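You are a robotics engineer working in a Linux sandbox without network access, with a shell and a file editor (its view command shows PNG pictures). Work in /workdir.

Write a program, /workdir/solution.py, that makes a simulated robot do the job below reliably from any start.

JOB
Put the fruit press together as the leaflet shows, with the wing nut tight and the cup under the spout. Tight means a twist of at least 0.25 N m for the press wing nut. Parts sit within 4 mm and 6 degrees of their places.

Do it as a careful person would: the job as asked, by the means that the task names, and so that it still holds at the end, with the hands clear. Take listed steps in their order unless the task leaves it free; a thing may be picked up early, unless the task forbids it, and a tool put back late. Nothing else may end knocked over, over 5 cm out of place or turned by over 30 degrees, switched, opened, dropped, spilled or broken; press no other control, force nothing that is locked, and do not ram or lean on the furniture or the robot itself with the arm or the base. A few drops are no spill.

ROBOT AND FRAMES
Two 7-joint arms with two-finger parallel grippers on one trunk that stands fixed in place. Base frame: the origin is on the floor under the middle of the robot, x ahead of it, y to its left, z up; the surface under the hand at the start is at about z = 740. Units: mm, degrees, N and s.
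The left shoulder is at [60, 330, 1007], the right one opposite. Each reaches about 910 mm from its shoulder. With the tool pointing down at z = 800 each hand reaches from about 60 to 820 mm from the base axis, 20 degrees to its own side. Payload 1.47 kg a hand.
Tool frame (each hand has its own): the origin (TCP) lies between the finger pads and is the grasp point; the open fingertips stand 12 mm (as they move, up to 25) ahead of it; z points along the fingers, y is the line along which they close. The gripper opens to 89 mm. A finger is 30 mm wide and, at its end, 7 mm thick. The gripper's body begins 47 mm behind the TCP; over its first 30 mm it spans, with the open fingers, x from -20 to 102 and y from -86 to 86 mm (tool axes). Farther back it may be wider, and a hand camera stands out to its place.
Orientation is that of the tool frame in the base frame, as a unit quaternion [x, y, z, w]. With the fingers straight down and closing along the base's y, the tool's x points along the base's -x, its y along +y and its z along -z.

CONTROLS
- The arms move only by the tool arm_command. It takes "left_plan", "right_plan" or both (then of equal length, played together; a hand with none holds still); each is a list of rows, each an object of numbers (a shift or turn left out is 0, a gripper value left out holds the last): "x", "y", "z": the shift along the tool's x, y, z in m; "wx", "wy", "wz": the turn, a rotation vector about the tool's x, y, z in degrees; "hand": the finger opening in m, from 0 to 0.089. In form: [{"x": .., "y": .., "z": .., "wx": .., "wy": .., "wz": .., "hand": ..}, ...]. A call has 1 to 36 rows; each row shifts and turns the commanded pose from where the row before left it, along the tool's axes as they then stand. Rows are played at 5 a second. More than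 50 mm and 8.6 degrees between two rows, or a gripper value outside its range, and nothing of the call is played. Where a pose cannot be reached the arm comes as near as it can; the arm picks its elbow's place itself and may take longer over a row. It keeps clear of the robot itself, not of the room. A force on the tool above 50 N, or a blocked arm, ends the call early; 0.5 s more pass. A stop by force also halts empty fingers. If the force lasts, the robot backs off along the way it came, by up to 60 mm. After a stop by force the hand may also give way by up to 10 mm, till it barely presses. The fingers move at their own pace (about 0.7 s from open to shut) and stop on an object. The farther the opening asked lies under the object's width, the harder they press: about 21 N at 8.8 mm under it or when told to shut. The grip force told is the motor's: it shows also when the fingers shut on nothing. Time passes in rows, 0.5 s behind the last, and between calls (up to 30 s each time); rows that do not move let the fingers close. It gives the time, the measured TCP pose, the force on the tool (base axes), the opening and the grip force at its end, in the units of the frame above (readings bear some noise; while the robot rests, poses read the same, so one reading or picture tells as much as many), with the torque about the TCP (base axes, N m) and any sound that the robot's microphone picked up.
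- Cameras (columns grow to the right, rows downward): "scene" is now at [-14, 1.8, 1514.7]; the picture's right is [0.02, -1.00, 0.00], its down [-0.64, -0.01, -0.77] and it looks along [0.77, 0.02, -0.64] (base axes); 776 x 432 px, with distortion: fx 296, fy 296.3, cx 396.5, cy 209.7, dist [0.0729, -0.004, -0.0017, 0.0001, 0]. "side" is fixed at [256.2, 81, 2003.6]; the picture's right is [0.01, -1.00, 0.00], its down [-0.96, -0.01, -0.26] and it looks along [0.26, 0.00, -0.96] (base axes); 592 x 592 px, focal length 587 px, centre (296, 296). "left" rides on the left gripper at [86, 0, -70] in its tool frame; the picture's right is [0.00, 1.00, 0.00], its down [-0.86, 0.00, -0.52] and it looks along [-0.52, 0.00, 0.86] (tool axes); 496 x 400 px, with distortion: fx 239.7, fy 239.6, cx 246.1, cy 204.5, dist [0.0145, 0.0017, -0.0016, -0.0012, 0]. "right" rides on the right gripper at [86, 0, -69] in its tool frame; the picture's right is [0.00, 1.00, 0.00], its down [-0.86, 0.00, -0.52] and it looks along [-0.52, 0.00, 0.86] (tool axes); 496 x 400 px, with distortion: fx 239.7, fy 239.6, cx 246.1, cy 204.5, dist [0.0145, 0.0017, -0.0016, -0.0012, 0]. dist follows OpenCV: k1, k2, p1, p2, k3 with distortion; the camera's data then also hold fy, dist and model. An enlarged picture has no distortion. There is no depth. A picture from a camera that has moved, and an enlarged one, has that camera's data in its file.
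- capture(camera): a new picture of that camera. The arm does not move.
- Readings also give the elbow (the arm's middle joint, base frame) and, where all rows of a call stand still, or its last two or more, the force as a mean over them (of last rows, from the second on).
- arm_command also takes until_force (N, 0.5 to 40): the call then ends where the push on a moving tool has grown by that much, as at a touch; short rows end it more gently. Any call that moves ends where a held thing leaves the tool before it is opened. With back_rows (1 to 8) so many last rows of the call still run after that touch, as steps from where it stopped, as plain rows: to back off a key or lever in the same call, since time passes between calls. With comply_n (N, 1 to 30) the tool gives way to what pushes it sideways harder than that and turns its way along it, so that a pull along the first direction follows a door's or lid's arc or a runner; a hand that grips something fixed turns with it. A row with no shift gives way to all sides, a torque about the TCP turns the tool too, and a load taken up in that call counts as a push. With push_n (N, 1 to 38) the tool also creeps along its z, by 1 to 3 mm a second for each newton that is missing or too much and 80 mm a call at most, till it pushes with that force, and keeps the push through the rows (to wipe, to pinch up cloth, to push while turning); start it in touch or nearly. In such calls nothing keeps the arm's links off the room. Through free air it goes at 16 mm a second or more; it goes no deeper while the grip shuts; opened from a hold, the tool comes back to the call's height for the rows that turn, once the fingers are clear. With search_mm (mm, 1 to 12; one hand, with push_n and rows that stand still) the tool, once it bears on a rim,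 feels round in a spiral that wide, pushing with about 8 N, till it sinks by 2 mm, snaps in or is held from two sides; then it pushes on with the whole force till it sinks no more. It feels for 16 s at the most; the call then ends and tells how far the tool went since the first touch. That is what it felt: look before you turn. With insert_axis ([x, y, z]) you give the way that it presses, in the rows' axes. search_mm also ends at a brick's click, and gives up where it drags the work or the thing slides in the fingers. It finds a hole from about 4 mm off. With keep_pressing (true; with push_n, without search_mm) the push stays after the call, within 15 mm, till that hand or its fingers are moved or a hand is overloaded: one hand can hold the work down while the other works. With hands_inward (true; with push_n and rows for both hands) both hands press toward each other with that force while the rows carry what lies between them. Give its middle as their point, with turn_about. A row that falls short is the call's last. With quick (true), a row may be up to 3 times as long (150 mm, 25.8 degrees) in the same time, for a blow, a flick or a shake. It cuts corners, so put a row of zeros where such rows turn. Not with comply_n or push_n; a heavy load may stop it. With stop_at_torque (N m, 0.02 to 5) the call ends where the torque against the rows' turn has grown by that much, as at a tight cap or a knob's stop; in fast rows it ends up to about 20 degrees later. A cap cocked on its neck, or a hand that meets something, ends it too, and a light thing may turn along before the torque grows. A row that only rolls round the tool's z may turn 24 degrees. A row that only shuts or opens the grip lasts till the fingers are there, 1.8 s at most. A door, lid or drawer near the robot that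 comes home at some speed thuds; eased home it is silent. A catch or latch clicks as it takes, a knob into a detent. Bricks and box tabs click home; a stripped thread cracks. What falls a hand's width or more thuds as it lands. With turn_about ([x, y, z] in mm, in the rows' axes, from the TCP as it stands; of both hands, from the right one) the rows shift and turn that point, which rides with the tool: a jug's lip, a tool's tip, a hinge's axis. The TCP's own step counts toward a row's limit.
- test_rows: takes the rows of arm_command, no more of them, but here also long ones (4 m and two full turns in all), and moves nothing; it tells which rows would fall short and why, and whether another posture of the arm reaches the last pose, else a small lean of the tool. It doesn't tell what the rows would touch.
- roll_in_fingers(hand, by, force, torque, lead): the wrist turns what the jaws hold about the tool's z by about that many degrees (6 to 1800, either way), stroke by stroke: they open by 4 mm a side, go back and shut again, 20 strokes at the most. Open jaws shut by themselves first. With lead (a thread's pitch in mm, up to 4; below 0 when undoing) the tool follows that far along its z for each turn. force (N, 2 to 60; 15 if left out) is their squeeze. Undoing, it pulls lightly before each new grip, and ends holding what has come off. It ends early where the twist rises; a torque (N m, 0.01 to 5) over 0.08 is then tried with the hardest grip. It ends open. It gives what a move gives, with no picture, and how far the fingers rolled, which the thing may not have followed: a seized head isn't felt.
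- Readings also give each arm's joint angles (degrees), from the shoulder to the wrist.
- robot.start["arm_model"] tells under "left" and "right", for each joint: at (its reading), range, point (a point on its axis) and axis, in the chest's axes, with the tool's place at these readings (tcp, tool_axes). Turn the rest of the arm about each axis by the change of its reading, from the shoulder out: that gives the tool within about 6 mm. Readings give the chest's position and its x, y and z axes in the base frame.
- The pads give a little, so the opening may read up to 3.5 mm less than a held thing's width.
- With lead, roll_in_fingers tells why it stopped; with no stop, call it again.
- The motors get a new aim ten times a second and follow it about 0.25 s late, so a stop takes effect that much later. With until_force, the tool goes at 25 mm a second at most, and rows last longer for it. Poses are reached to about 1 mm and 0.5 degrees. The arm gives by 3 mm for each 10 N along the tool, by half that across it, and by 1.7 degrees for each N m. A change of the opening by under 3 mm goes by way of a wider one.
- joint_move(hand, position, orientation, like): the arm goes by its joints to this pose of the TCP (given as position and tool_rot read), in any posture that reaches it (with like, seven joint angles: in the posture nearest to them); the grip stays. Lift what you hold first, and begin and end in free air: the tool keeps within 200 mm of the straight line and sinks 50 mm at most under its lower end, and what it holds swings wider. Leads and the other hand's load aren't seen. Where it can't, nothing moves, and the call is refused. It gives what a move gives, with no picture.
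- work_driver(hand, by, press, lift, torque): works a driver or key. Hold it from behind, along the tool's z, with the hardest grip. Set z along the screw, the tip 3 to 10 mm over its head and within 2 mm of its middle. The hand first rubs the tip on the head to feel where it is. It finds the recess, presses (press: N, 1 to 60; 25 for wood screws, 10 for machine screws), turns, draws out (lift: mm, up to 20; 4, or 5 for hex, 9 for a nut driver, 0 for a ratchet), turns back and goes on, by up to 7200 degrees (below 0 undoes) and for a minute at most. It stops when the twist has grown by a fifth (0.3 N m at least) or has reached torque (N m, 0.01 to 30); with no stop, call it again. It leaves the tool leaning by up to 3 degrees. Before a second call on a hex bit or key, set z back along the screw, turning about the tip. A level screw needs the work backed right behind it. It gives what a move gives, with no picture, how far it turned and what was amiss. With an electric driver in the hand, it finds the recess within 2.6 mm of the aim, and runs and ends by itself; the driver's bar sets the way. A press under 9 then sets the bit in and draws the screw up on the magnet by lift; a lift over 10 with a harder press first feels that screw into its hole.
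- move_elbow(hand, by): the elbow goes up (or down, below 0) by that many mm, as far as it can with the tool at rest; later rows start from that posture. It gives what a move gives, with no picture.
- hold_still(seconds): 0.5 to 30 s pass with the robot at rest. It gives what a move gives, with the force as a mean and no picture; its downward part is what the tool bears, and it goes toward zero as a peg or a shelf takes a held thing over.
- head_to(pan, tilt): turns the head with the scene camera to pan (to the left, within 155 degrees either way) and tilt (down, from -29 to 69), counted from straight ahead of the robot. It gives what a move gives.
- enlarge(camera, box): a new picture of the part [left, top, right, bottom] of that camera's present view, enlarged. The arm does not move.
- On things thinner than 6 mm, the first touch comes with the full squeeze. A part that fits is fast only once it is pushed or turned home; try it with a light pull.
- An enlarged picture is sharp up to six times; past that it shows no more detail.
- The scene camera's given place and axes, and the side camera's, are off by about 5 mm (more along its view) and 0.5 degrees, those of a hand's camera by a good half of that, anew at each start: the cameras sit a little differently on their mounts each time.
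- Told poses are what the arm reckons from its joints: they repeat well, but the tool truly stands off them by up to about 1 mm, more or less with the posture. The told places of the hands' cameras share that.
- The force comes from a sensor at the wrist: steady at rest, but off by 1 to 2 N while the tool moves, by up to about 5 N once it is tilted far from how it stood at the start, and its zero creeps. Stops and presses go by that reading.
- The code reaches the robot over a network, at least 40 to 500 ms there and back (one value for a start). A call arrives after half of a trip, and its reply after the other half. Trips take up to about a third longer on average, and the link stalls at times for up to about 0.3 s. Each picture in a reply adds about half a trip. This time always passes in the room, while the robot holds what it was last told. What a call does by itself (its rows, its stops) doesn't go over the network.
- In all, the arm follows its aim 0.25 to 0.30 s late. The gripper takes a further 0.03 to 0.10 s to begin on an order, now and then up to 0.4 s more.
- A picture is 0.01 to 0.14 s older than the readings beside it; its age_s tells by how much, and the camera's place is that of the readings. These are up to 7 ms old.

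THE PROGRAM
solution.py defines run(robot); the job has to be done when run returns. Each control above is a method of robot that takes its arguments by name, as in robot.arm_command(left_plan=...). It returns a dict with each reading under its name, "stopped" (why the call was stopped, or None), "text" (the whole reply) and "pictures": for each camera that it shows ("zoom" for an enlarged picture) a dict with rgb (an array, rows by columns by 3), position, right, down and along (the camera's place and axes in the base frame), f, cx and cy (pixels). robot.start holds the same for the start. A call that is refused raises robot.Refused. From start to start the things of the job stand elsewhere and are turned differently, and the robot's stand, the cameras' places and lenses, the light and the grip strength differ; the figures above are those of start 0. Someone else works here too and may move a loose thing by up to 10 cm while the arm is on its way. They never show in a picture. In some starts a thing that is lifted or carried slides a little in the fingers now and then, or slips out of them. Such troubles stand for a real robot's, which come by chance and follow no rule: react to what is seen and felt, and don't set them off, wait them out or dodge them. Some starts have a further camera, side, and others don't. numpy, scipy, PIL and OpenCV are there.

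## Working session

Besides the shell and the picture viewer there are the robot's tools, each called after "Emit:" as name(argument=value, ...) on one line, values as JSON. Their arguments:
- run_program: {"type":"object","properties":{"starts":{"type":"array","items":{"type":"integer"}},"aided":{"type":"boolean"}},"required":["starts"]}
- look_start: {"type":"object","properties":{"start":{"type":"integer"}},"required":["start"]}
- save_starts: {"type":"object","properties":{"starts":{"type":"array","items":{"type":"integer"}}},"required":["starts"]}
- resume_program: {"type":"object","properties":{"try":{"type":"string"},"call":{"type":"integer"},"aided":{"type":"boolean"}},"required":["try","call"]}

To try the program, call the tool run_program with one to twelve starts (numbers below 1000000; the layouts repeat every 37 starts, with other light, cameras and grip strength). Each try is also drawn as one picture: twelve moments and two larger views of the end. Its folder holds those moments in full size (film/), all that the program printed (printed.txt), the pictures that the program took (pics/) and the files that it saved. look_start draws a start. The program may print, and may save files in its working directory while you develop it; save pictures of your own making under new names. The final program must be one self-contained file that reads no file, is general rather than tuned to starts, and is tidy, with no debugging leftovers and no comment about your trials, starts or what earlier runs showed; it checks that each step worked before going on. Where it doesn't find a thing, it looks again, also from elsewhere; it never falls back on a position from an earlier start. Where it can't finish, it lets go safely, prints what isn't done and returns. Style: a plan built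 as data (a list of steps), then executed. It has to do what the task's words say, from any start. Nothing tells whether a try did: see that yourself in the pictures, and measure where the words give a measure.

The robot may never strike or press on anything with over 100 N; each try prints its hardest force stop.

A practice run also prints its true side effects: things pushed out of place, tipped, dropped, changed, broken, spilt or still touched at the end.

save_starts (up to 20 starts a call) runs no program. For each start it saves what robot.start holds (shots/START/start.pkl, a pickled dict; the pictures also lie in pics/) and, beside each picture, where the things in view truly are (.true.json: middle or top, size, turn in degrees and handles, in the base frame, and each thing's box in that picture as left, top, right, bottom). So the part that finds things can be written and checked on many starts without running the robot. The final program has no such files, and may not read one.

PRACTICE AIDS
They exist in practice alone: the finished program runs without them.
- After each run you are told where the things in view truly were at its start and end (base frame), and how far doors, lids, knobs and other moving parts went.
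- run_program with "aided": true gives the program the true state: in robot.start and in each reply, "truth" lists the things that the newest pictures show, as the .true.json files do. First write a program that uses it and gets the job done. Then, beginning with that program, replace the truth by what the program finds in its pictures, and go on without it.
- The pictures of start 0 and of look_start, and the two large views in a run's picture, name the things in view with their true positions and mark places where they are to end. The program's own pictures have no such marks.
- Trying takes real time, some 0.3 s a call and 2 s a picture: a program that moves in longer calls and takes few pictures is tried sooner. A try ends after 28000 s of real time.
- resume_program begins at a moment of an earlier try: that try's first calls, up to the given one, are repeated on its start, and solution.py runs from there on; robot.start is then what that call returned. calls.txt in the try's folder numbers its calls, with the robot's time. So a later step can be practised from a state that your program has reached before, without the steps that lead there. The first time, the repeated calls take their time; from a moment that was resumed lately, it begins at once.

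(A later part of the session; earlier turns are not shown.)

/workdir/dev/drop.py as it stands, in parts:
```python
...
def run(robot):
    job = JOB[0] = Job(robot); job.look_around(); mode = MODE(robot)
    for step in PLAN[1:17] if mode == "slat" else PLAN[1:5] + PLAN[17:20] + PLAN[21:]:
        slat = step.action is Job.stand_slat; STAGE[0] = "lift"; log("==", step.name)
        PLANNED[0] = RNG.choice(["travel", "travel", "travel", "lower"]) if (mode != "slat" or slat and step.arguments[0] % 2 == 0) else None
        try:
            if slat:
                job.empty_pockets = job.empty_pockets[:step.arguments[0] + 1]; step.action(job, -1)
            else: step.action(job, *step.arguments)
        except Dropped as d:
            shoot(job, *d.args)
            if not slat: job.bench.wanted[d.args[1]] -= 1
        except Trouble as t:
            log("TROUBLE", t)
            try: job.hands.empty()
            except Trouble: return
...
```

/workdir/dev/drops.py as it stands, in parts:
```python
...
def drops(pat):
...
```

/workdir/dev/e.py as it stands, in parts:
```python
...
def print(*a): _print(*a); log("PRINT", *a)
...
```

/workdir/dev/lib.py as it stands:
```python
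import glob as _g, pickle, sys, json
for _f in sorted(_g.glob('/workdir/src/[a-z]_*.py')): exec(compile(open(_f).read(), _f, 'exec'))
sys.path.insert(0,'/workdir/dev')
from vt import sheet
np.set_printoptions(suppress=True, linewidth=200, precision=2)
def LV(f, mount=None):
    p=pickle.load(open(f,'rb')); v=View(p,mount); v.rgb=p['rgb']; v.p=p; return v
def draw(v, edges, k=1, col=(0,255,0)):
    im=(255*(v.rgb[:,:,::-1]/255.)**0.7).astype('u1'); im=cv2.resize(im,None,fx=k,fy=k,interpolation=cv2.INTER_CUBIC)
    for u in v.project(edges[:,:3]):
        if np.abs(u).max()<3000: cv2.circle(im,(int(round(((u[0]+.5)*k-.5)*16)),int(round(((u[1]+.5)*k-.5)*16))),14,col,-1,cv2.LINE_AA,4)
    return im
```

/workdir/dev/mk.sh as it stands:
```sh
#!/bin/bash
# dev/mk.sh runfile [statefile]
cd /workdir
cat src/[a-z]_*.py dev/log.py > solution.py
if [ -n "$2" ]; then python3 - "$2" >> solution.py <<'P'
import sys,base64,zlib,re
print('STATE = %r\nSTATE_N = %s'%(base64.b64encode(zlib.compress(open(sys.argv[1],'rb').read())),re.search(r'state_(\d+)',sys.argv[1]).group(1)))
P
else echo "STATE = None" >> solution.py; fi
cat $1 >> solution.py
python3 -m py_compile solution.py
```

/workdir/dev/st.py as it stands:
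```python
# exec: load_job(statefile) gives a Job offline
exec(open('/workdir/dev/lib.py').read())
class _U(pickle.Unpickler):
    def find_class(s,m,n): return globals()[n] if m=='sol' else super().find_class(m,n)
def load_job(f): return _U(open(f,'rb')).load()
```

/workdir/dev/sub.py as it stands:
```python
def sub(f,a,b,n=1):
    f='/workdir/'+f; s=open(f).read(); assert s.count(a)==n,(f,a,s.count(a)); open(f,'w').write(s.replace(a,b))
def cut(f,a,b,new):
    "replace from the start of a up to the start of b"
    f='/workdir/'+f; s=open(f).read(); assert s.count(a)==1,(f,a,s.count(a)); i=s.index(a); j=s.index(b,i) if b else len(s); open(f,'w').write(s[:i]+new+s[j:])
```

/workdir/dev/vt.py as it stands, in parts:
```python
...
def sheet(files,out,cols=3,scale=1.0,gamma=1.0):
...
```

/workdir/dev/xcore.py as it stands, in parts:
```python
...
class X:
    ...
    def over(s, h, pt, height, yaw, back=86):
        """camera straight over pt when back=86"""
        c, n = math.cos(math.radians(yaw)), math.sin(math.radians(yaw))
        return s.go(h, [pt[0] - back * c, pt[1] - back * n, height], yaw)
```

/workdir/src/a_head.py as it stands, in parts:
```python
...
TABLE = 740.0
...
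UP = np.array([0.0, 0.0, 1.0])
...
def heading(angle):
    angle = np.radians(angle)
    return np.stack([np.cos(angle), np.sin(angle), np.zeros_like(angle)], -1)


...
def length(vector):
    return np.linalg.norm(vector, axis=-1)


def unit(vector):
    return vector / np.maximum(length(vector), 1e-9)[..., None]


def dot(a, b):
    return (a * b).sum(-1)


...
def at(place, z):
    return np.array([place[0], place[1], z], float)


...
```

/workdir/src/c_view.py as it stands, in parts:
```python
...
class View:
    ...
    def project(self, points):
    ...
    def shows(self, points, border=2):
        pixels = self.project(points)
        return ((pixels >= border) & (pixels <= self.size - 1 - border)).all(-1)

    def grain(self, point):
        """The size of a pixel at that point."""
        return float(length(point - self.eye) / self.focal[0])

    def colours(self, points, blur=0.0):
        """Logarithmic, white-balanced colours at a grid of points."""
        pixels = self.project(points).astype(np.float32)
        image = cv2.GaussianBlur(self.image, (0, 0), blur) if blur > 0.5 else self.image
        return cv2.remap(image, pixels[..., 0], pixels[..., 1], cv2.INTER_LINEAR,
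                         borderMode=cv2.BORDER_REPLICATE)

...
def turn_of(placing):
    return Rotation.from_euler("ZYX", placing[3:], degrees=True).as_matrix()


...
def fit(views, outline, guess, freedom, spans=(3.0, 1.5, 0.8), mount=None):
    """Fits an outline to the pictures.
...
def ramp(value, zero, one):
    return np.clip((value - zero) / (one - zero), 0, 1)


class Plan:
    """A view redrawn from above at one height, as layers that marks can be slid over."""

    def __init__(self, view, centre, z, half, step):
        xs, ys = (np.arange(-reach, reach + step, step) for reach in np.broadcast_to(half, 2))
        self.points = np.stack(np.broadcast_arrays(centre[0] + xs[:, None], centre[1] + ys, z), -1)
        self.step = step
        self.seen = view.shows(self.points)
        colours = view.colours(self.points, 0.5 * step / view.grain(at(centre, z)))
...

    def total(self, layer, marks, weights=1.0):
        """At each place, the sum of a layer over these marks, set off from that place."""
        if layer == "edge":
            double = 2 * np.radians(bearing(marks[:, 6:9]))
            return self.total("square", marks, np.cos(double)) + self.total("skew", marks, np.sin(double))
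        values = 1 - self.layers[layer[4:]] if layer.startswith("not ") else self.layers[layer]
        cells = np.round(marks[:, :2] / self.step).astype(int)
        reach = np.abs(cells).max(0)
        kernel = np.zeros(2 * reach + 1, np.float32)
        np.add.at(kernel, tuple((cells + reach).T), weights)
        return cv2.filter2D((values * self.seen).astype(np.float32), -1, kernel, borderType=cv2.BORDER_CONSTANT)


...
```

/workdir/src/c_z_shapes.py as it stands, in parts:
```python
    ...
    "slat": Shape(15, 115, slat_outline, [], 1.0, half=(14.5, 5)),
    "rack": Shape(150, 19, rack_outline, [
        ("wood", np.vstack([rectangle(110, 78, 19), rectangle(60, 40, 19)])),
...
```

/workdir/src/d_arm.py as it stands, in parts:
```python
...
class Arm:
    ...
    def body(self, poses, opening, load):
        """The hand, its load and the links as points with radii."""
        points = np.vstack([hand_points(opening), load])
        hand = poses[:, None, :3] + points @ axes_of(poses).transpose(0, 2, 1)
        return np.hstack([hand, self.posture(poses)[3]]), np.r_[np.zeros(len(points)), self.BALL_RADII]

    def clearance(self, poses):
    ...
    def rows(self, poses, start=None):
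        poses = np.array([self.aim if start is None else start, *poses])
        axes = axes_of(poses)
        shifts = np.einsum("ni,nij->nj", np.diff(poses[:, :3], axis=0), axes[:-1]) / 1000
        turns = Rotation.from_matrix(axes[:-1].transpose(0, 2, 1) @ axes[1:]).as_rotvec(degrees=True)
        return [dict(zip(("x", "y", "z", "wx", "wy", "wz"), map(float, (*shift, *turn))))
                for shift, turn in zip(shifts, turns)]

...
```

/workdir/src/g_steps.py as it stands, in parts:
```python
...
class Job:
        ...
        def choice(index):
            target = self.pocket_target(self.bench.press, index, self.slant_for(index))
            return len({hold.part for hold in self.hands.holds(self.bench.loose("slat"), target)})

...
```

View /workdir/tmp/s.png

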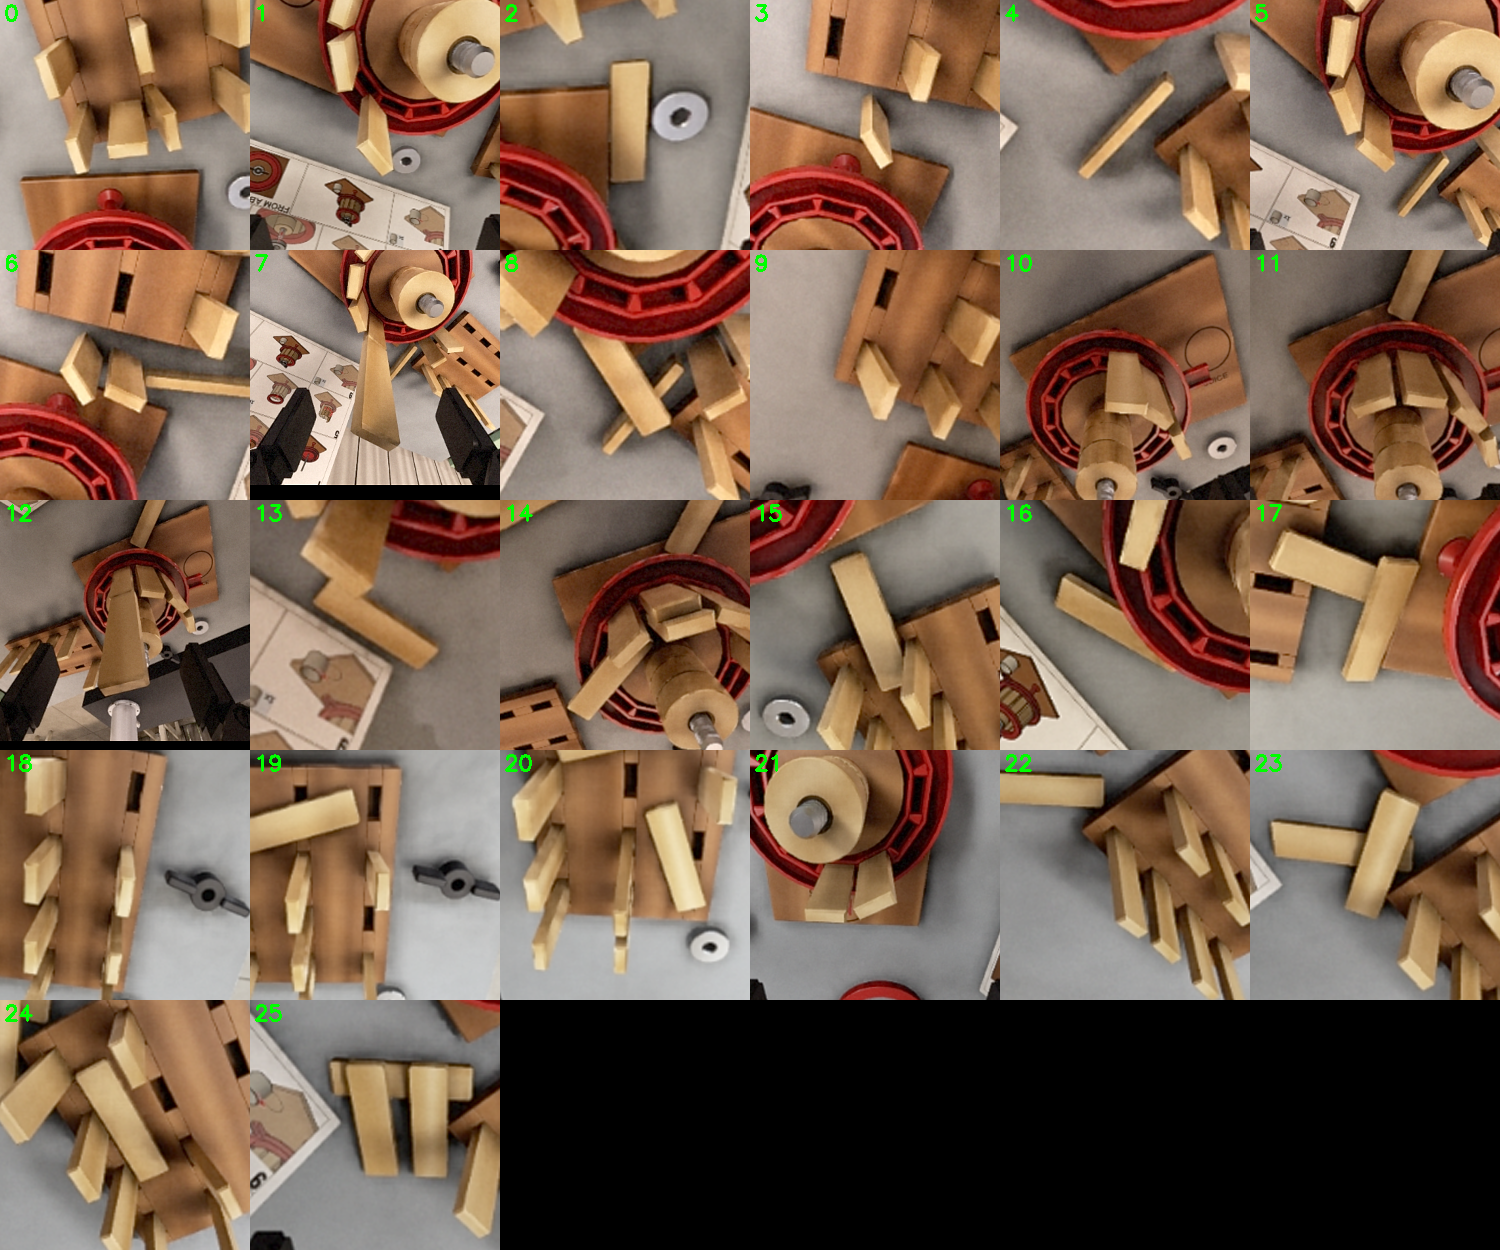

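```bash
cd /workdir
cat > tmp/e1.py <<'E'
exec(open('/workdir/dev/sub.py').read())
f='src/c_view.py'
cut(f,'class Plan:','    def total(','''def layers_of(colours, surround, blur=0.7):
    """From 0 to 1, how far each pixel has a colour or stands out from its surround; and its edges,
    as a vector at twice the angle of their normal."""
    warmth, redness = colours[..., 0] - colours[..., 2], colours[..., 0] - colours[..., 1]
    hue, light = redness / np.maximum(warmth, 0.1), colours.mean(-1)
    relief = light - cv2.blur(light, (round(surround),) * 2)
    red = ramp(redness, 0.4, 0.7) * ramp(hue, 0.65, 0.85)
    wood = ramp(warmth, 0.25, 0.5) * (1 - red)
    dx, dy = np.gradient(cv2.GaussianBlur(colours, (0, 0), blur), axis=(0, 1))
    power = dot(dx, dx) + dot(dy, dy) + 0.003
    return {"red": red, "wood": wood, "pale": wood * ramp(hue, 0.5, 0.4), "brown": wood * ramp(hue, 0.4, 0.5),
            "grey": ramp(np.ptp(colours, axis=-1), 0.45, 0.25),
            "dark": ramp(relief, -0.25, -0.65), "bright": ramp(relief, 0.03, 0.22),
            "square": (dot(dx, dx) - dot(dy, dy)) / power, "skew": 2 * dot(dx, dy) / power}


class Plan:
    """A view redrawn from above at one height, as layers that marks can be slid over."""

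    def __init__(self, view, centre, z, half, step):
        xs, ys = (np.arange(-reach, reach + step, step) for reach in np.broadcast_to(half, 2))
        self.points = np.stack(np.broadcast_arrays(centre[0] + xs[:, None], centre[1] + ys, z), -1)
        self.step = step
        self.seen = view.shows(self.points)
        self.layers = layers_of(view.colours(self.points, 0.5 * step / view.grain(at(centre, z))), 110 / step)

''')
E
python3 tmp/e1.py; cat > tmp/dr2.py <<'E'
exec(open('/workdir/dev/st.py').read()); exec(open('/workdir/dev/drops.py').read())
D=list(drops('runs/024*')); ims=[]
for k in (0,11,15,20):
    v=D[k]['views'][1]; L=layers_of(v.image,70)
    g=lambda a: cv2.cvtColor((255*np.clip(a,0,1)).astype('u1'),cv2.COLOR_GRAY2BGR)[:280]
    ims+=[v.rgb[:280,:,::-1].copy(),g(L['pale']),g(np.hypot(L['square'],L['skew']))]
sheet(ims,'tmp/s.png',3)
E
python3 tmp/dr2.py
```

```text
(no output)
```

View /workdir/tmp/s.png

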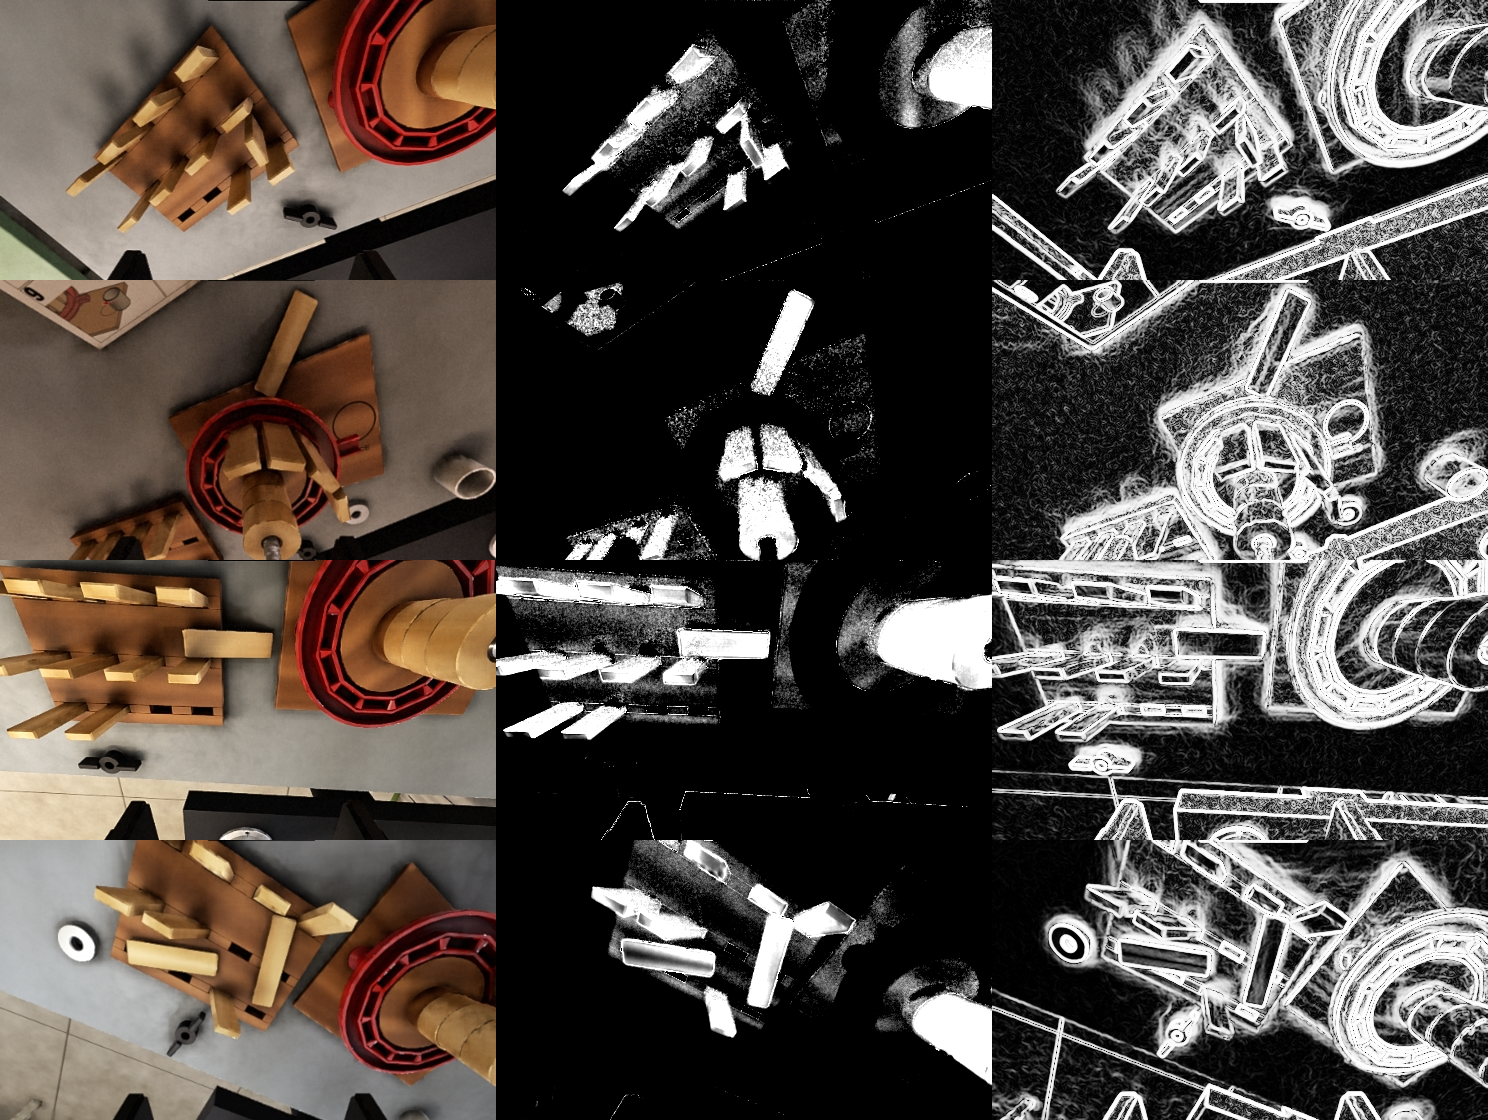

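```bash
cd /workdir && cat > src/c_zz_strays.py <<'E'


# ---------------------------------------------------------------------------- fallen parts

# A body is an array of edge points, one a row: point, tangent and the normals of the two faces.

def block(half_x, half_y, low, high):
    half, axes, rows = np.array([half_x, half_y, (high - low) / 2]), np.eye(3), []
    for along, first, second in ((0, 1, 2), (1, 2, 0), (2, 0, 1)):
        for a, b in itertools.product((axes[first], -axes[first]), (axes[second], -axes[second])):
            count = math.ceil(half[along] / 6)
            for share in (2 * np.arange(count) + 1) / count - 1:
                point = (a + b) * (half - 0.3) + share * half * axes[along] + (low + high) / 2 * UP
                rows.append([*point, *axes[along], *a, *b])
    return np.array(rows)


def cylinder(radius, low, high):
    """With a radius below 0, the wall of a hole."""
    rows, sign = [], np.sign(radius)
    for angle in range(0, 360, 15):
        out, edge = sign * heading(angle), abs(radius) * heading(angle)
        rows += [[*edge + z * UP, *heading(angle + 90), *out, *way * UP] for z, way in ((low, -1), (high, 1))]
        if radius > 0 and high - low > 20:
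            rows += [[*edge + z * UP, *UP, *heading(angle - 7.5), *heading(angle + 7.5)]
                     for z in np.linspace(low, high, 5)[1:-1]]
    return np.array(rows)


@dataclass
class Body:
    """How a part looks in any attitude: its colour, points that have that colour, and its edges."""
    colour: str
    inside: np.ndarray
    edges: np.ndarray

    def rim(self, eyes):
        """For eyes in the part's own frame: which edges lie between a seen and a hidden face."""
        points, first, second = self.edges[:, :3], self.edges[:, 6:9], self.edges[:, 9:]
        return (eyes @ first.T > dot(points, first)) != (eyes @ second.T > dot(points, second))

    def outline(self, eye):
        edges = self.edges[self.rim(eye)]
        across = unit(np.cross(edges[:, 3:6], edges[:, :3] - eye))
        return np.c_[edges[:, :6], across, np.zeros_like(across)]


def ring_of(radius, z, count=12):
    return radius * heading(np.arange(count) * 360 / count) + z * UP


BODIES = {
    "slat": Body("pale", np.array([(x, 0, z) for x in (-11, 0, 11) for z in np.linspace(4, 111, 8)]),
                 block(14.5, 5, 0, 115)),
}


class Evidence:
    """Rates many placings of a body at once against one view."""

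    def __init__(self, view, body):
        self.view, self.body = view, body
        self.colour = cv2.GaussianBlur(layers_of(view.image, 70)[body.colour], (0, 0), 1.0)
        self.edges = {}
        for blur in (3.0, 1.5, 0.8):
            layers = layers_of(view.image, 70, blur, 0.03 / blur ** 2)
            self.edges[blur] = np.dstack([layers["square"], layers["skew"]])

    def sample(self, layer, pixels, outside):
        cells = np.clip(pixels.round().astype(int), 0, self.view.size - 1)
        values = layer[cells[..., 1], cells[..., 0]]
        values[np.abs(cells - pixels).max(-1) > 1] = outside
        return values

    def coloured(self, points):
        return self.sample(self.colour, self.view.project(points), 0.4)

    def outlined(self, feet, turns, blur):
        rim = self.body.rim(np.einsum("ni,nij->nj", self.view.eye - feet, turns))
        which, edge = np.nonzero(rim)
        points, tangents = (np.einsum("nij,nj->ni", turns[which], self.body.edges[edge, k:k + 3]) for k in (0, 3))
        pixels = self.view.project(points + feet[which])
        across, down = (self.view.project(points + feet[which] + tangents) - pixels).T
        double = 2 * np.arctan2(-down, across)
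        match = dot(self.sample(self.edges[blur], pixels, 0.0), np.c_[np.cos(double), np.sin(double)])
        return np.bincount(which, np.maximum(match, -0.2), len(feet)) / rim.sum(1)


def strays(views, body, room, near, reach=170.0):
    """Likely placings, in any attitude, of a part that has fallen near this place; the best first.

    Random guesses that have the part's colour in all views are improved step by step.
    """
    random = np.random.default_rng(0)
    evidence, middle = [Evidence(view, body) for view in views], body.inside.mean(0)

    def vacant(points):
        flat = points.reshape(-1, 1, 3)
        return room.clearance(flat, np.zeros(1), ("tray", "unseen")).reshape(points.shape[:-1]) > -1

    def rate(centres, turns, blur=None):
        turns = turns.as_matrix()
        feet = centres - turns @ middle
        points = feet[:, None] + body.inside @ turns.transpose(0, 2, 1)
        score = np.mean([each.coloured(points) for each in evidence], axis=(0, 2))
        if blur is None:
            return score
        outlined = np.mean([each.outlined(feet, turns, blur) for each in evidence], axis=0)
        return score * outlined * vacant(points).mean(1) ** 2

    seeds = at(near, TABLE) + random.uniform((-reach, -reach, 4), (reach, reach, 200), (400000, 3))
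    colours = np.array([each.coloured(seeds) for each in evidence])
    seeds = seeds[colours.mean(0) > 0.6]
    seeds = seeds[vacant(seeds)]
    if not len(seeds):
        return []
    centres = random.choice(seeds, 60000)
    angles = np.c_[random.uniform(0, 360, len(centres)), 90 * random.integers(0, 2, (len(centres), 2))]
    turns = Rotation.from_euler("ZYX", angles + random.normal(0, 8, angles.shape), degrees=True)
    best = np.argsort(-rate(centres, turns))[:12000]
    centres, turns = centres[best], turns[best]
    for blur, count, shift, rounds in ((3.0, 500, 4.0, 12), (1.5, 150, 2.0, 25), (0.8, 40, 0.8, 40)):
        scores = rate(centres, turns, blur)
        best = distinct(centres, scores, count)
        centres, turns, scores = centres[best], turns[best].as_quat(), scores[best]
        for _ in range(rounds):
            size = shift * random.uniform(0.2, 1.2, (len(centres), 8, 1))
            new_centres = (centres[:, None] + size * random.normal(0, (0.7, 0.7, 1.2), (len(centres), 8, 3)))
            nudges = size * random.normal(0, (1, 1, 3), (len(centres), 8, 3))
            new_turns = Rotation.from_quat(np.repeat(turns, 8, 0)) * Rotation.from_rotvec(nudges.reshape(-1, 3), True)
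            new_scores = rate(new_centres.reshape(-1, 3), new_turns, blur).reshape(-1, 8)
            pick = new_scores.argmax(1)
            better = np.flatnonzero(new_scores.max(1) > scores)
            centres[better], scores[better] = new_centres[better, pick[better]], new_scores[better, pick[better]]
            turns[better] = new_turns.as_quat()[8 * better + pick[better]]
        turns = Rotation.from_quat(turns)
    return [(scores[k], np.r_[centres[k] - turns[k].apply(middle), turns[k].as_euler("ZYX", degrees=True)])
            for k in distinct(centres, scores, 4, 25, 1)]


def distinct(centres, scores, count, cell=15.0, crowd=6):
    """The indices of the best guesses, with only a few from each neighbourhood."""
    kept = []
    for index in np.argsort(-scores):
        if len(kept) < count and (length(centres[kept] - centres[index]) < cell).sum() < crowd:
            kept.append(index)
    return kept
E
sed -i 's/def layers_of(colours, surround, blur=0.7):/def layers_of(colours, surround, blur=0.7, faint=0.003):/; s/dot(dy, dy) + 0.003/dot(dy, dy) + faint/' src/c_view.py
cat > tmp/dr3.py <<'E'
exec(open('/workdir/dev/st.py').read()); exec(open('/workdir/dev/drops.py').read())
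import time
D=list(drops('runs/024*')); body=BODIES['slat']
for k,d in list(enumerate(D))[int(sys.argv[1])::2]:
    room=d['job'].room; t=time.time()
    for c in d['old']: pass
    S=strays(d['views'],body,room,d['pose']); out=[]
    T=[np.array(t['centre']) for t in d['all'] if 'slat' in t['name']]; N=[np.array(t['centre']) for t in d['truth']]
    for s,p in S:
        q,sh,_=fit(d['views'],body.outline,p,(2,2,2,3,3,3),(3,1.5,1)); c=q[:3]+turn_of(q)@(57.5*UP)
        e=min(length(c-x) for x in T); new=N and min(length(c-x) for x in N)<8
        out.append('%.2f/%.2f %s%.1f'%(s,sh,'NEW' if new else 'old' if e<8 else 'x',e))
    print(k,len(N),' | '.join(out),'%.0fs'%(time.time()-t),flush=True)
E
export OMP_NUM_THREADS=1 OPENBLAS_NUM_THREADS=1; (timeout 550 python3 tmp/dr3.py 0 > tmp/d1.txt 2>&1 & timeout 550 python3 tmp/dr3.py 1 > tmp/d2.txt 2>&1; wait); sort -n tmp/d1.txt tmp/d2.txt
```

```text
0 1 0.54/0.65 NEW2.1 | 0.53/0.63 old1.9 | 0.53/0.60 old2.0 | 0.52/0.62 old2.0 5s
1 1 0.71/0.52 NEW2.2 | 0.53/0.62 old2.6 | 0.46/0.48 old1.5 | 0.35/0.52 x37.9 5s
2 4 0.61/0.80 NEW4.6 | 0.58/0.64 old2.1 | 0.55/0.56 old1.5 | 0.52/0.57 old2.5 5s
3 1 0.56/0.61 old1.4 | 0.54/0.44 old1.1 | 0.53/0.65 old1.2 | 0.43/0.54 old1.0 5s
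4 1 0.62/0.42 NEW2.2 | 0.53/0.50 old1.4 | 0.51/0.52 old0.8 | 0.42/0.58 old1.6 5s
5 1 0.51/0.79 x10.1 | 0.50/0.62 NEW1.1 | 0.43/0.46 old1.7 | 0.42/0.55 old4.6 5s
6 1 0.71/0.48 old2.7 | 0.51/0.61 NEW0.7 | 0.47/0.44 old1.3 | 0.45/0.55 old1.0 4s
7 1 0.53/0.52 x29.9 | 0.49/0.83 x8.3 | 0.47/0.58 x56.1 | 0.45/0.52 old2.1 4s
8 2 0.75/0.55 NEW2.0 | 0.69/0.61 NEW2.8 | 0.55/0.55 x10.3 | 0.47/0.38 x30.9 4s
9 1 0.53/0.49 old2.6 | 0.49/0.57 old2.5 | 0.48/0.67 old2.8 | 0.46/0.48 NEW3.1 4s
10 1 0.57/0.60 NEW1.8 | 0.44/0.44 old4.2 | 0.39/0.36 x26.5 | 0.36/0.46 old3.3 5s
11 2 0.56/0.37 x11.2 | 0.48/0.55 old1.9 | 0.47/0.58 NEW1.8 | 0.43/0.46 old6.6 5s
12 1 0.56/0.38 old2.5 | 0.45/0.50 old2.6 | 0.44/0.48 x13.9 | 0.40/0.43 x39.5 5s
13 2 0.75/0.51 NEW3.9 | 0.71/0.48 NEW3.4 | 0.52/0.39 old6.3 | 0.48/0.62 old6.7 5s
14 2 0.71/0.57 old3.4 | 0.67/0.56 old3.4 | 0.46/0.54 old2.1 | 0.45/0.50 NEW2.7 5s
15 1 0.79/0.62 NEW2.1 | 0.63/0.73 old1.4 | 0.53/0.58 old1.9 | 0.53/0.61 old1.8 6s
16 1 0.60/0.60 NEW2.3 | 0.58/0.69 old1.5 | 0.48/0.55 x28.5 | 0.48/0.51 old4.1 5s
17 2 0.70/0.68 NEW2.0 | 0.62/0.65 old0.9 | 0.61/0.46 NEW4.7 | 0.53/0.57 old1.3 5s
18 1 0.68/0.70 old0.9 | 0.64/0.67 old1.2 | 0.63/0.50 old2.3 | 0.60/0.48 old1.4 5s
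19 2 0.84/0.60 NEW3.1 | 0.59/0.63 old1.8 | 0.56/0.52 old1.7 | 0.51/0.52 old0.6 5s
20 2 0.85/0.70 old3.1 | 0.66/0.78 NEW2.4 | 0.59/0.48 old1.1 | 0.57/0.65 old2.1 5s
21 1 0.50/0.50 NEW1.4 | 0.38/0.63 x10.3 | 0.30/0.40 x79.9 | 0.29/0.36 x31.9 5s
22 2 0.70/0.70 NEW3.3 | 0.57/0.70 NEW1.1 | 0.46/0.57 old1.5 | 0.39/0.45 old1.5 5s
23 3 0.54/0.61 old4.5 | 0.54/0.58 old0.8 | 0.53/0.33 x12.0 | 0.49/0.52 old1.3 5s
24 2 0.84/0.82 NEW1.1 | 0.66/0.65 NEW3.6 | 0.62/0.54 old1.1 | 0.57/0.57 old2.1 5s
25 1 0.73/0.60 old1.6 | 0.67/0.74 NEW2.8 | 0.61/0.65 old2.2 | 0.60/0.52 old1.1 5s
```

```bash
cd /workdir && sed -i 's/reshape(points.shape\[:-1\]) > -1$/reshape(points.shape[:-1]) > 0.5/' src/c_zz_strays.py && sed -i 's/"rack": Shape(150, 19,/"rack": Shape(150, 22,/' src/c_z_shapes.py && cat > tmp/dr3.py <<'E'
exec(open('/workdir/dev/st.py').read()); exec(open('/workdir/dev/drops.py').read())
import time
D=list(drops('runs/024*')); body=BODIES['slat']
for k,d in list(enumerate(D))[int(sys.argv[1])::2]:
    room=d['job'].room; t=time.time()
    S=strays(d['views'],body,room,d['pose']); out=[]
    T=[np.array(t['centre']) for t in d['all'] if 'slat' in t['name']]; N=[np.array(t['centre']) for t in d['truth']]
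    for i,(s,p) in enumerate(S[:3]):
        q,sh,_=fit(d['views'],body.outline,p,(2,2,2,3,3,3),(3,1.5,1)); c=q[:3]+turn_of(q)@(57.5*UP)
        e=min((c-x for x in T),key=length); new=N and min(length(c-x) for x in N)<8; old=d['old'] and min(length(c-x) for x in d['old'])<8
        out.append('%.2f/%.2f %s'%(s,sh,'NEW%s'%e.round(0) if new else 'prev' if old else 'known' if length(e)<8 else 'x%d'%length(e)))
    print(k,len(N),' | '.join(out),flush=True)
E
export OMP_NUM_THREADS=1 OPENBLAS_NUM_THREADS=1; (timeout 550 python3 tmp/dr3.py 0 > tmp/d1.txt 2>&1 & timeout 550 python3 tmp/dr3.py 1 > tmp/d2.txt 2>&1; wait); sort -n tmp/d1.txt tmp/d2.txt | sed 's/  */ /g'
```

```text
0 1 0.54/0.65 NEW[ 2. 0. -0.] | 0.26/0.39 x62 | 0.25/0.37 x34
1 1 0.70/0.52 NEW[ 1. -0. -2.] | 0.42/0.40 x31 | 0.39/0.39 x25
2 4 0.61/0.81 NEW[2. 1. 4.] | 0.50/0.54 NEW[0. 0. 3.] | 0.39/0.50 x34
3 1 0.40/0.58 NEW[ 1. -0. 0.] | 0.28/0.40 x42 | 0.27/0.36 x24
4 1 0.65/0.64 NEW[1. 3. 2.] | 0.42/0.58 prev | 0.34/0.49 x24
5 1 0.52/0.87 x9 | 0.50/0.57 NEW[ 0. 1. -1.] | 0.39/0.39 x31
6 1 0.70/0.45 prev | 0.51/0.61 NEW[-0. 1. -0.] | 0.44/0.61 x12
7 1 0.54/0.51 x33 | 0.50/0.68 x8 | 0.47/0.55 x51
8 2 0.76/0.50 NEW[1. 0. 2.] | 0.69/0.60 NEW[1. 0. 3.] | 0.56/0.55 x12
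9 1 0.35/0.45 NEW[-2. 2. 1.] | 0.34/0.44 x28 | 0.28/0.37 x11
10 1 0.57/0.60 NEW[1. 1. 1.] | 0.39/0.37 x24 | 0.27/0.42 x70
11 2 0.55/0.46 NEW[1. 2. 3.] | 0.47/0.61 NEW[-1. 1. 1.] | 0.36/0.44 x23
12 1 0.56/0.57 prev | 0.43/0.46 x15 | 0.38/0.46 x48
13 2 0.74/0.51 NEW[-1. 3. 3.] | 0.70/0.49 NEW[-1. 2. 3.] | 0.53/0.38 prev
14 2 0.71/0.56 prev | 0.67/0.56 prev | 0.44/0.56 NEW[-1. 1. 1.]
15 1 0.78/0.64 NEW[ 1. -1. 1.] | 0.37/0.39 x34 | 0.35/0.43 x32
16 1 0.60/0.64 NEW[ 2. -0. 5.] | 0.33/0.53 known | 0.33/0.35 x38
17 2 0.70/0.68 NEW[ 1. -1. 1.] | 0.62/0.48 NEW[ 1. -1. 0.] | 0.42/0.32 x27
18 1 0.35/0.54 NEW[ 1. -0. -1.] | 0.30/0.39 x25 | 0.26/0.30 x18
19 2 0.85/0.63 NEW[-0. -1. 4.] | 0.42/0.39 x12 | 0.41/0.46 x25
20 2 0.83/0.70 prev | 0.65/0.78 NEW[-0. -1. 2.] | 0.42/0.40 x10
21 1 0.50/0.50 NEW[ 0. -1. -1.] | 0.29/0.33 x35 | 0.28/0.40 x41
22 2 0.70/0.70 NEW[-0. -0. -1.] | 0.36/0.42 x25 | 0.32/0.48 x9
23 3 0.51/0.35 x10 | 0.44/0.44 prev | 0.37/0.31 x46
24 2 0.84/0.74 NEW[-0. -1. 1.] | 0.67/0.63 NEW[ 0. -1. 3.] | 0.51/0.46 prev
25 1 0.73/0.65 prev | 0.67/0.74 NEW[-0. -1. 3.] | 0.61/0.54 prev
```

```bash
cd /workdir && sed -i 's/^MODE = .*/MODE = lambda robot: "round"/; s/\["travel", "travel", "travel", "lower"\]/["travel"] * 7 + ["lower"]/' dev/drop.py && dev/mk.sh dev/drop.py
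```

```text
(no output)
```

Emit:
run_program(starts=[74,76,77,79], aided=true)

```text
start 74: the program ran to its end; ended at 407 s after 177 calls; force stops 0; side effects: none; picture: runs/025_start74/film.png
truly, at the start (base frame, mm): fruit press base middle [618.0, 132.0, 857.0], turned -90.0 degrees; press slat middle [518.0, 534.0, 803.0], turned -89.0 degrees; press slat middle [520.0, 474.0, 803.0], turned -89.0 degrees; press slat middle [521.0, 414.0, 803.0], turned -89.0 degrees; press slat middle [522.0, 354.0, 803.0], turned -89.0 degrees; press slat middle [584.0, 535.0, 803.0], turned -89.0 degrees; press slat middle [585.0, 475.0, 803.0], turned -89.0 degrees; press slat middle [587.0, 415.0, 803.0], turned -89.0 degrees; press slat middle [588.0, 355.0, 803.0], turned -89.0 degrees; press slat middle [650.0, 537.0, 803.0], turned -89.0 degrees; press slat middle [651.0, 477.0, 803.0], turned -89.0 degrees; press slat middle [653.0, 417.0, 803.0], turned -89.0 degrees; press slat middle [654.0, 357.0, 803.0], turned -89.0 degrees; pressing plate middle [476.0, -228.0, 760.0], turned -169.0 degrees; spacer block middle [479.0, -104.0, 755.0], turned 136.0 degrees; spacer block middle [446.0, 150.0, 755.0], turned 164.0 degrees
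truly, at the end (base frame, mm): fruit press base middle [618.0, 132.0, 857.0], turned -90.0 degrees; press slat middle [518.0, 534.0, 803.0], turned -89.0 degrees; press slat middle [520.0, 474.0, 803.0], turned -89.0 degrees; press slat middle [521.0, 414.0, 803.0], turned -89.0 degrees; press slat middle [522.0, 354.0, 803.0], turned -89.0 degrees; press slat middle [584.0, 535.0, 803.0], turned -89.0 degrees; press slat middle [585.0, 475.0, 803.0], turned -89.0 degrees; press slat middle [587.0, 415.0, 803.0], turned -89.0 degrees; press slat middle [588.0, 355.0, 803.0], turned -89.0 degrees; press slat middle [650.0, 537.0, 803.0], turned -89.0 degrees; press slat middle [651.0, 477.0, 803.0], turned -89.0 degrees; press slat middle [653.0, 417.0, 803.0], turned -89.0 degrees; press slat middle [654.0, 357.0, 803.0], turned -89.0 degrees; pressing plate middle [619.0, 170.0, 836.0], turned 91.0 degrees; spacer block middle [618.0, 170.0, 871.0], turned 12.0 degrees; spacer block middle [478.0, 147.0, 755.0], turned 166.0 degrees

start 76: the program ran to its end; ended at 388 s after 181 calls; force stops 0; side effects: press block1 on the floor; picture: runs/025_start76/film.png
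truly, at the start (base frame, mm): fruit press base middle [399.0, 249.0, 857.0], turned -90.0 degrees; press slat middle [369.0, 625.0, 803.0], turned -90.0 degrees; press slat middle [369.0, 565.0, 803.0], turned -90.0 degrees; press slat middle [369.0, 505.0, 803.0], turned -90.0 degrees; press slat middle [369.0, 445.0, 803.0], turned -90.0 degrees; press slat middle [435.0, 625.0, 803.0], turned -90.0 degrees; press slat middle [435.0, 565.0, 803.0], turned -90.0 degrees; press slat middle [435.0, 505.0, 803.0], turned -90.0 degrees; press slat middle [435.0, 445.0, 803.0], turned -90.0 degrees; press slat middle [501.0, 625.0, 803.0], turned -90.0 degrees; press slat middle [501.0, 565.0, 803.0], turned -90.0 degrees; press slat middle [501.0, 505.0, 803.0], turned -90.0 degrees; press slat middle [501.0, 445.0, 803.0], turned -90.0 degrees; pressing plate middle [347.0, -143.0, 760.0], turned 0.0 degrees; spacer block middle [310.0, 23.0, 755.0], turned -139.0 degrees; spacer block middle [582.0, 167.0, 755.0], turned -143.0 degrees
truly, at the end (base frame, mm): fruit press base middle [399.0, 249.0, 857.0], turned -90.0 degrees; press slat middle [370.0, 625.0, 803.0], turned -90.0 degrees; press slat middle [370.0, 565.0, 803.0], turned -90.0 degrees; press slat middle [370.0, 505.0, 803.0], turned -90.0 degrees; press slat middle [370.0, 445.0, 803.0], turned -90.0 degrees; press slat middle [436.0, 625.0, 803.0], turned -90.0 degrees; press slat middle [436.0, 565.0, 803.0], turned -90.0 degrees; press slat middle [436.0, 505.0, 803.0], turned -90.0 degrees; press slat middle [436.0, 445.0, 803.0], turned -90.0 degrees; press slat middle [502.0, 626.0, 803.0], turned -90.0 degrees; press slat middle [502.0, 566.0, 803.0], turned -89.0 degrees; press slat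 middle [502.0, 505.0, 803.0], turned -90.0 degrees; press slat middle [502.0, 445.0, 803.0], turned -90.0 degrees; pressing plate middle [400.0, 287.0, 836.0], turned -99.0 degrees; spacer block middle [365.0, -240.0, 15.0], turned 84.0 degrees; spacer block middle [542.0, 192.0, 755.0], turned -156.0 degrees

start 77: the program ran to its end; ended at 318 s after 145 calls; force stops 0; side effects: press plate was dropped, not set down; press hoop was dropped, not set down; press nut was dropped, not set down; press washer was dropped, not set down; picture: runs/025_start77/film.png
truly, at the start (base frame, mm): fruit press base middle [449.0, 78.0, 857.0], turned -91.0 degrees; press slat middle [466.0, 453.0, 803.0], turned -89.0 degrees; press slat middle [467.0, 393.0, 803.0], turned -89.0 degrees; press slat middle [468.0, 333.0, 803.0], turned -89.0 degrees; press slat middle [470.0, 273.0, 803.0], turned -89.0 degrees; press slat middle [532.0, 455.0, 803.0], turned -89.0 degrees; press slat middle [533.0, 395.0, 803.0], turned -89.0 degrees; press slat middle [534.0, 335.0, 803.0], turned -89.0 degrees; press slat middle [536.0, 275.0, 803.0], turned -89.0 degrees; press slat middle [598.0, 456.0, 803.0], turned -89.0 degrees; press slat middle [599.0, 396.0, 803.0], turned -89.0 degrees; press slat middle [600.0, 336.0, 803.0], turned -89.0 degrees; press slat middle [602.0, 276.0, 803.0], turned -89.0 degrees; pressing plate middle [348.0, -361.0, 760.0], turned -86.0 degrees; spacer block middle [479.0, -144.0, 755.0], turned 70.0 degrees; spacer block middle [379.0, -131.0, 755.0], turned -54.0 degrees
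truly, at the end (base frame, mm): fruit press base middle [449.0, 78.0, 857.0], turned -91.0 degrees; press slat middle [466.0, 453.0, 803.0], turned -89.0 degrees; press slat middle [467.0, 393.0, 803.0], turned -89.0 degrees; press slat middle [468.0, 333.0, 803.0], turned -89.0 degrees; press slat middle [470.0, 273.0, 803.0], turned -89.0 degrees; press slat middle [532.0, 455.0, 803.0], turned -89.0 degrees; press slat middle [533.0, 395.0, 803.0], turned -89.0 degrees; press slat middle [534.0, 335.0, 803.0], turned -89.0 degrees; press slat middle [536.0, 275.0, 803.0], turned -89.0 degrees; press slat middle [598.0, 456.0, 803.0], turned -89.0 degrees; press slat middle [599.0, 396.0, 803.0], turned -89.0 degrees; press slat middle [600.0, 336.0, 803.0], turned -89.0 degrees; press slat middle [602.0, 276.0, 803.0], turned -89.0 degrees; pressing plate middle [379.0, -41.0, 776.0], turned -104.0 degrees; spacer block middle [478.0, -145.0, 755.0], turned 70.0 degrees; spacer block middle [330.0, 55.0, 765.0], turned 76.0 degrees

start 79: the program crashed; ended at 90 s after 44 calls; force stops 0; side effects: none; picture: runs/025_start79/film.png
truly, at the start (base frame, mm): fruit press base middle [505.0, 147.0, 857.0], turned -89.0 degrees; press slat middle [435.0, 519.0, 803.0], turned -89.0 degrees; press slat middle [436.0, 459.0, 803.0], turned -89.0 degrees; press slat middle [437.0, 399.0, 803.0], turned -89.0 degrees; press slat middle [438.0, 339.0, 803.0], turned -89.0 degrees; press slat middle [501.0, 520.0, 803.0], turned -89.0 degrees; press slat middle [502.0, 460.0, 803.0], turned -89.0 degrees; press slat middle [503.0, 400.0, 803.0], turned -89.0 degrees; press slat middle [504.0, 340.0, 803.0], turned -89.0 degrees; press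 slat middle [567.0, 522.0, 803.0], turned -89.0 degrees; press slat middle [568.0, 462.0, 803.0], turned -89.0 degrees; press slat middle [569.0, 402.0, 803.0], turned -89.0 degrees; press slat middle [570.0, 342.0, 803.0], turned -89.0 degrees; pressing plate middle [402.0, -282.0, 760.0], turned 97.0 degrees; spacer block middle [334.0, 51.0, 755.0], turned 42.0 degrees; spacer block middle [496.0, -83.0, 755.0], turned -135.0 degrees
truly, at the end (base frame, mm): fruit press base middle [505.0, 147.0, 857.0], turned -89.0 degrees; press slat middle [435.0, 519.0, 803.0], turned -89.0 degrees; press slat middle [436.0, 459.0, 803.0], turned -89.0 degrees; press slat middle [437.0, 399.0, 803.0], turned -89.0 degrees; press slat middle [438.0, 339.0, 803.0], turned -89.0 degrees; press slat middle [501.0, 520.0, 803.0], turned -89.0 degrees; press slat middle [502.0, 460.0, 803.0], turned -89.0 degrees; press slat middle [503.0, 400.0, 803.0], turned -89.0 degrees; press slat middle [504.0, 340.0, 803.0], turned -89.0 degrees; press slat middle [567.0, 522.0, 803.0], turned -89.0 degrees; press slat middle [568.0, 462.0, 803.0], turned -89.0 degrees; press slat middle [569.0, 402.0, 803.0], turned -89.0 degrees; press slat middle [570.0, 342.0, 803.0], turned -89.0 degrees; pressing plate middle [440.0, -352.0, 760.0], turned 92.0 degrees; spacer block middle [388.0, 38.0, 766.0], turned -3.0 degrees; spacer block middle [496.0, -83.0, 755.0], turned -135.0 degrees
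Traceback (most recent call last):
  File "solution.py", line 2003, in run
    else: step.action(job, *step.arguments)
          ~~~~~~~~~~~^^^^^^^^^^^^^^^^^^^^^^
  File "solution.py", line 1695, in thread
    self.hands.insert(self.hands.bring(target(self.press_for(arm))), 8, 16)
                      ~~~~~~~~~~~~~~~~^^^^^^^^^^^^^^^^^^^^^^^^^^^^^
  File "solution.py", line 1986, in bring
    STAGE[0] = "travel"; seat = _bring(self, target); STAGE[0] = "lower"; return seat
                                ~~~~~~^^^^^^^^^^^^^^
  File "solution.py", line 1546, in bring
    arm.travel(moved(seat, target.shifts[-1]))
    ~~~~~~~~~~^^^^^^^^^^^^^^^^^^^^^^^^^^^^^^^^
  File "solution.py", line 991, in travel
    self.move(*self.route(goal), opening=opening)
    ~~~~~~~~~^^^^^^^^^^^^^^^^^^^^^^^^^^^^^^^^^^^^
  File "solution.py", line 954, in move
    self.arrive(self.play(np.vstack(legs), opening))
                ~~~~~~~~~^^^^^^^^^^^^^^^^^^^^^^^^^^
  File "solution.py", line 1982, in play
    raise Dropped(self, hold.part.kind, STAGE[0], part[min(k, len(part) - 1)])
<run_path>.Dropped: (<<run_path>.Arm object at 0x7fa5f95a7ed0>, 'spacer', 'travel', array([364.02,  71.35, 912.33,  49.01,  39.99,   0.04]))

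During handling of the above exception, another exception occurred:

Traceback (most recent call last):
  File "solution.py", line 2005, in run
    shoot(job, *d.args)
    ~~~~~^^^^^^^^^^^^^^
  File "solution.py", line 1989, in shoot
    b = job.bench; arm.move(moved(arm.aim, max(20, 1010 - arm.aim[2]) * UP)); first = Link.n; out = bearing(pose[:3] - arm.shoulder); pics = []
                   ~~~~~~~~^^^^^^^^^^^^^^^^^^^^^^^^^^^^^^^^^^^^^^^^^^^^^^^^^
  File "solution.py", line 954, in move
    self.arrive(self.play(np.vstack(legs), opening))
    ~~~~~~~~~~~^^^^^^^^^^^^^^^^^^^^^^^^^^^^^^^^^^^^^
  File "solution.py", line 965, in arrive
    raise Trouble(f"the {self.side} hand did not arrive: {stopped or 'it fell short'}")
<run_path>.Trouble: the right hand did not arrive: it fell short
```

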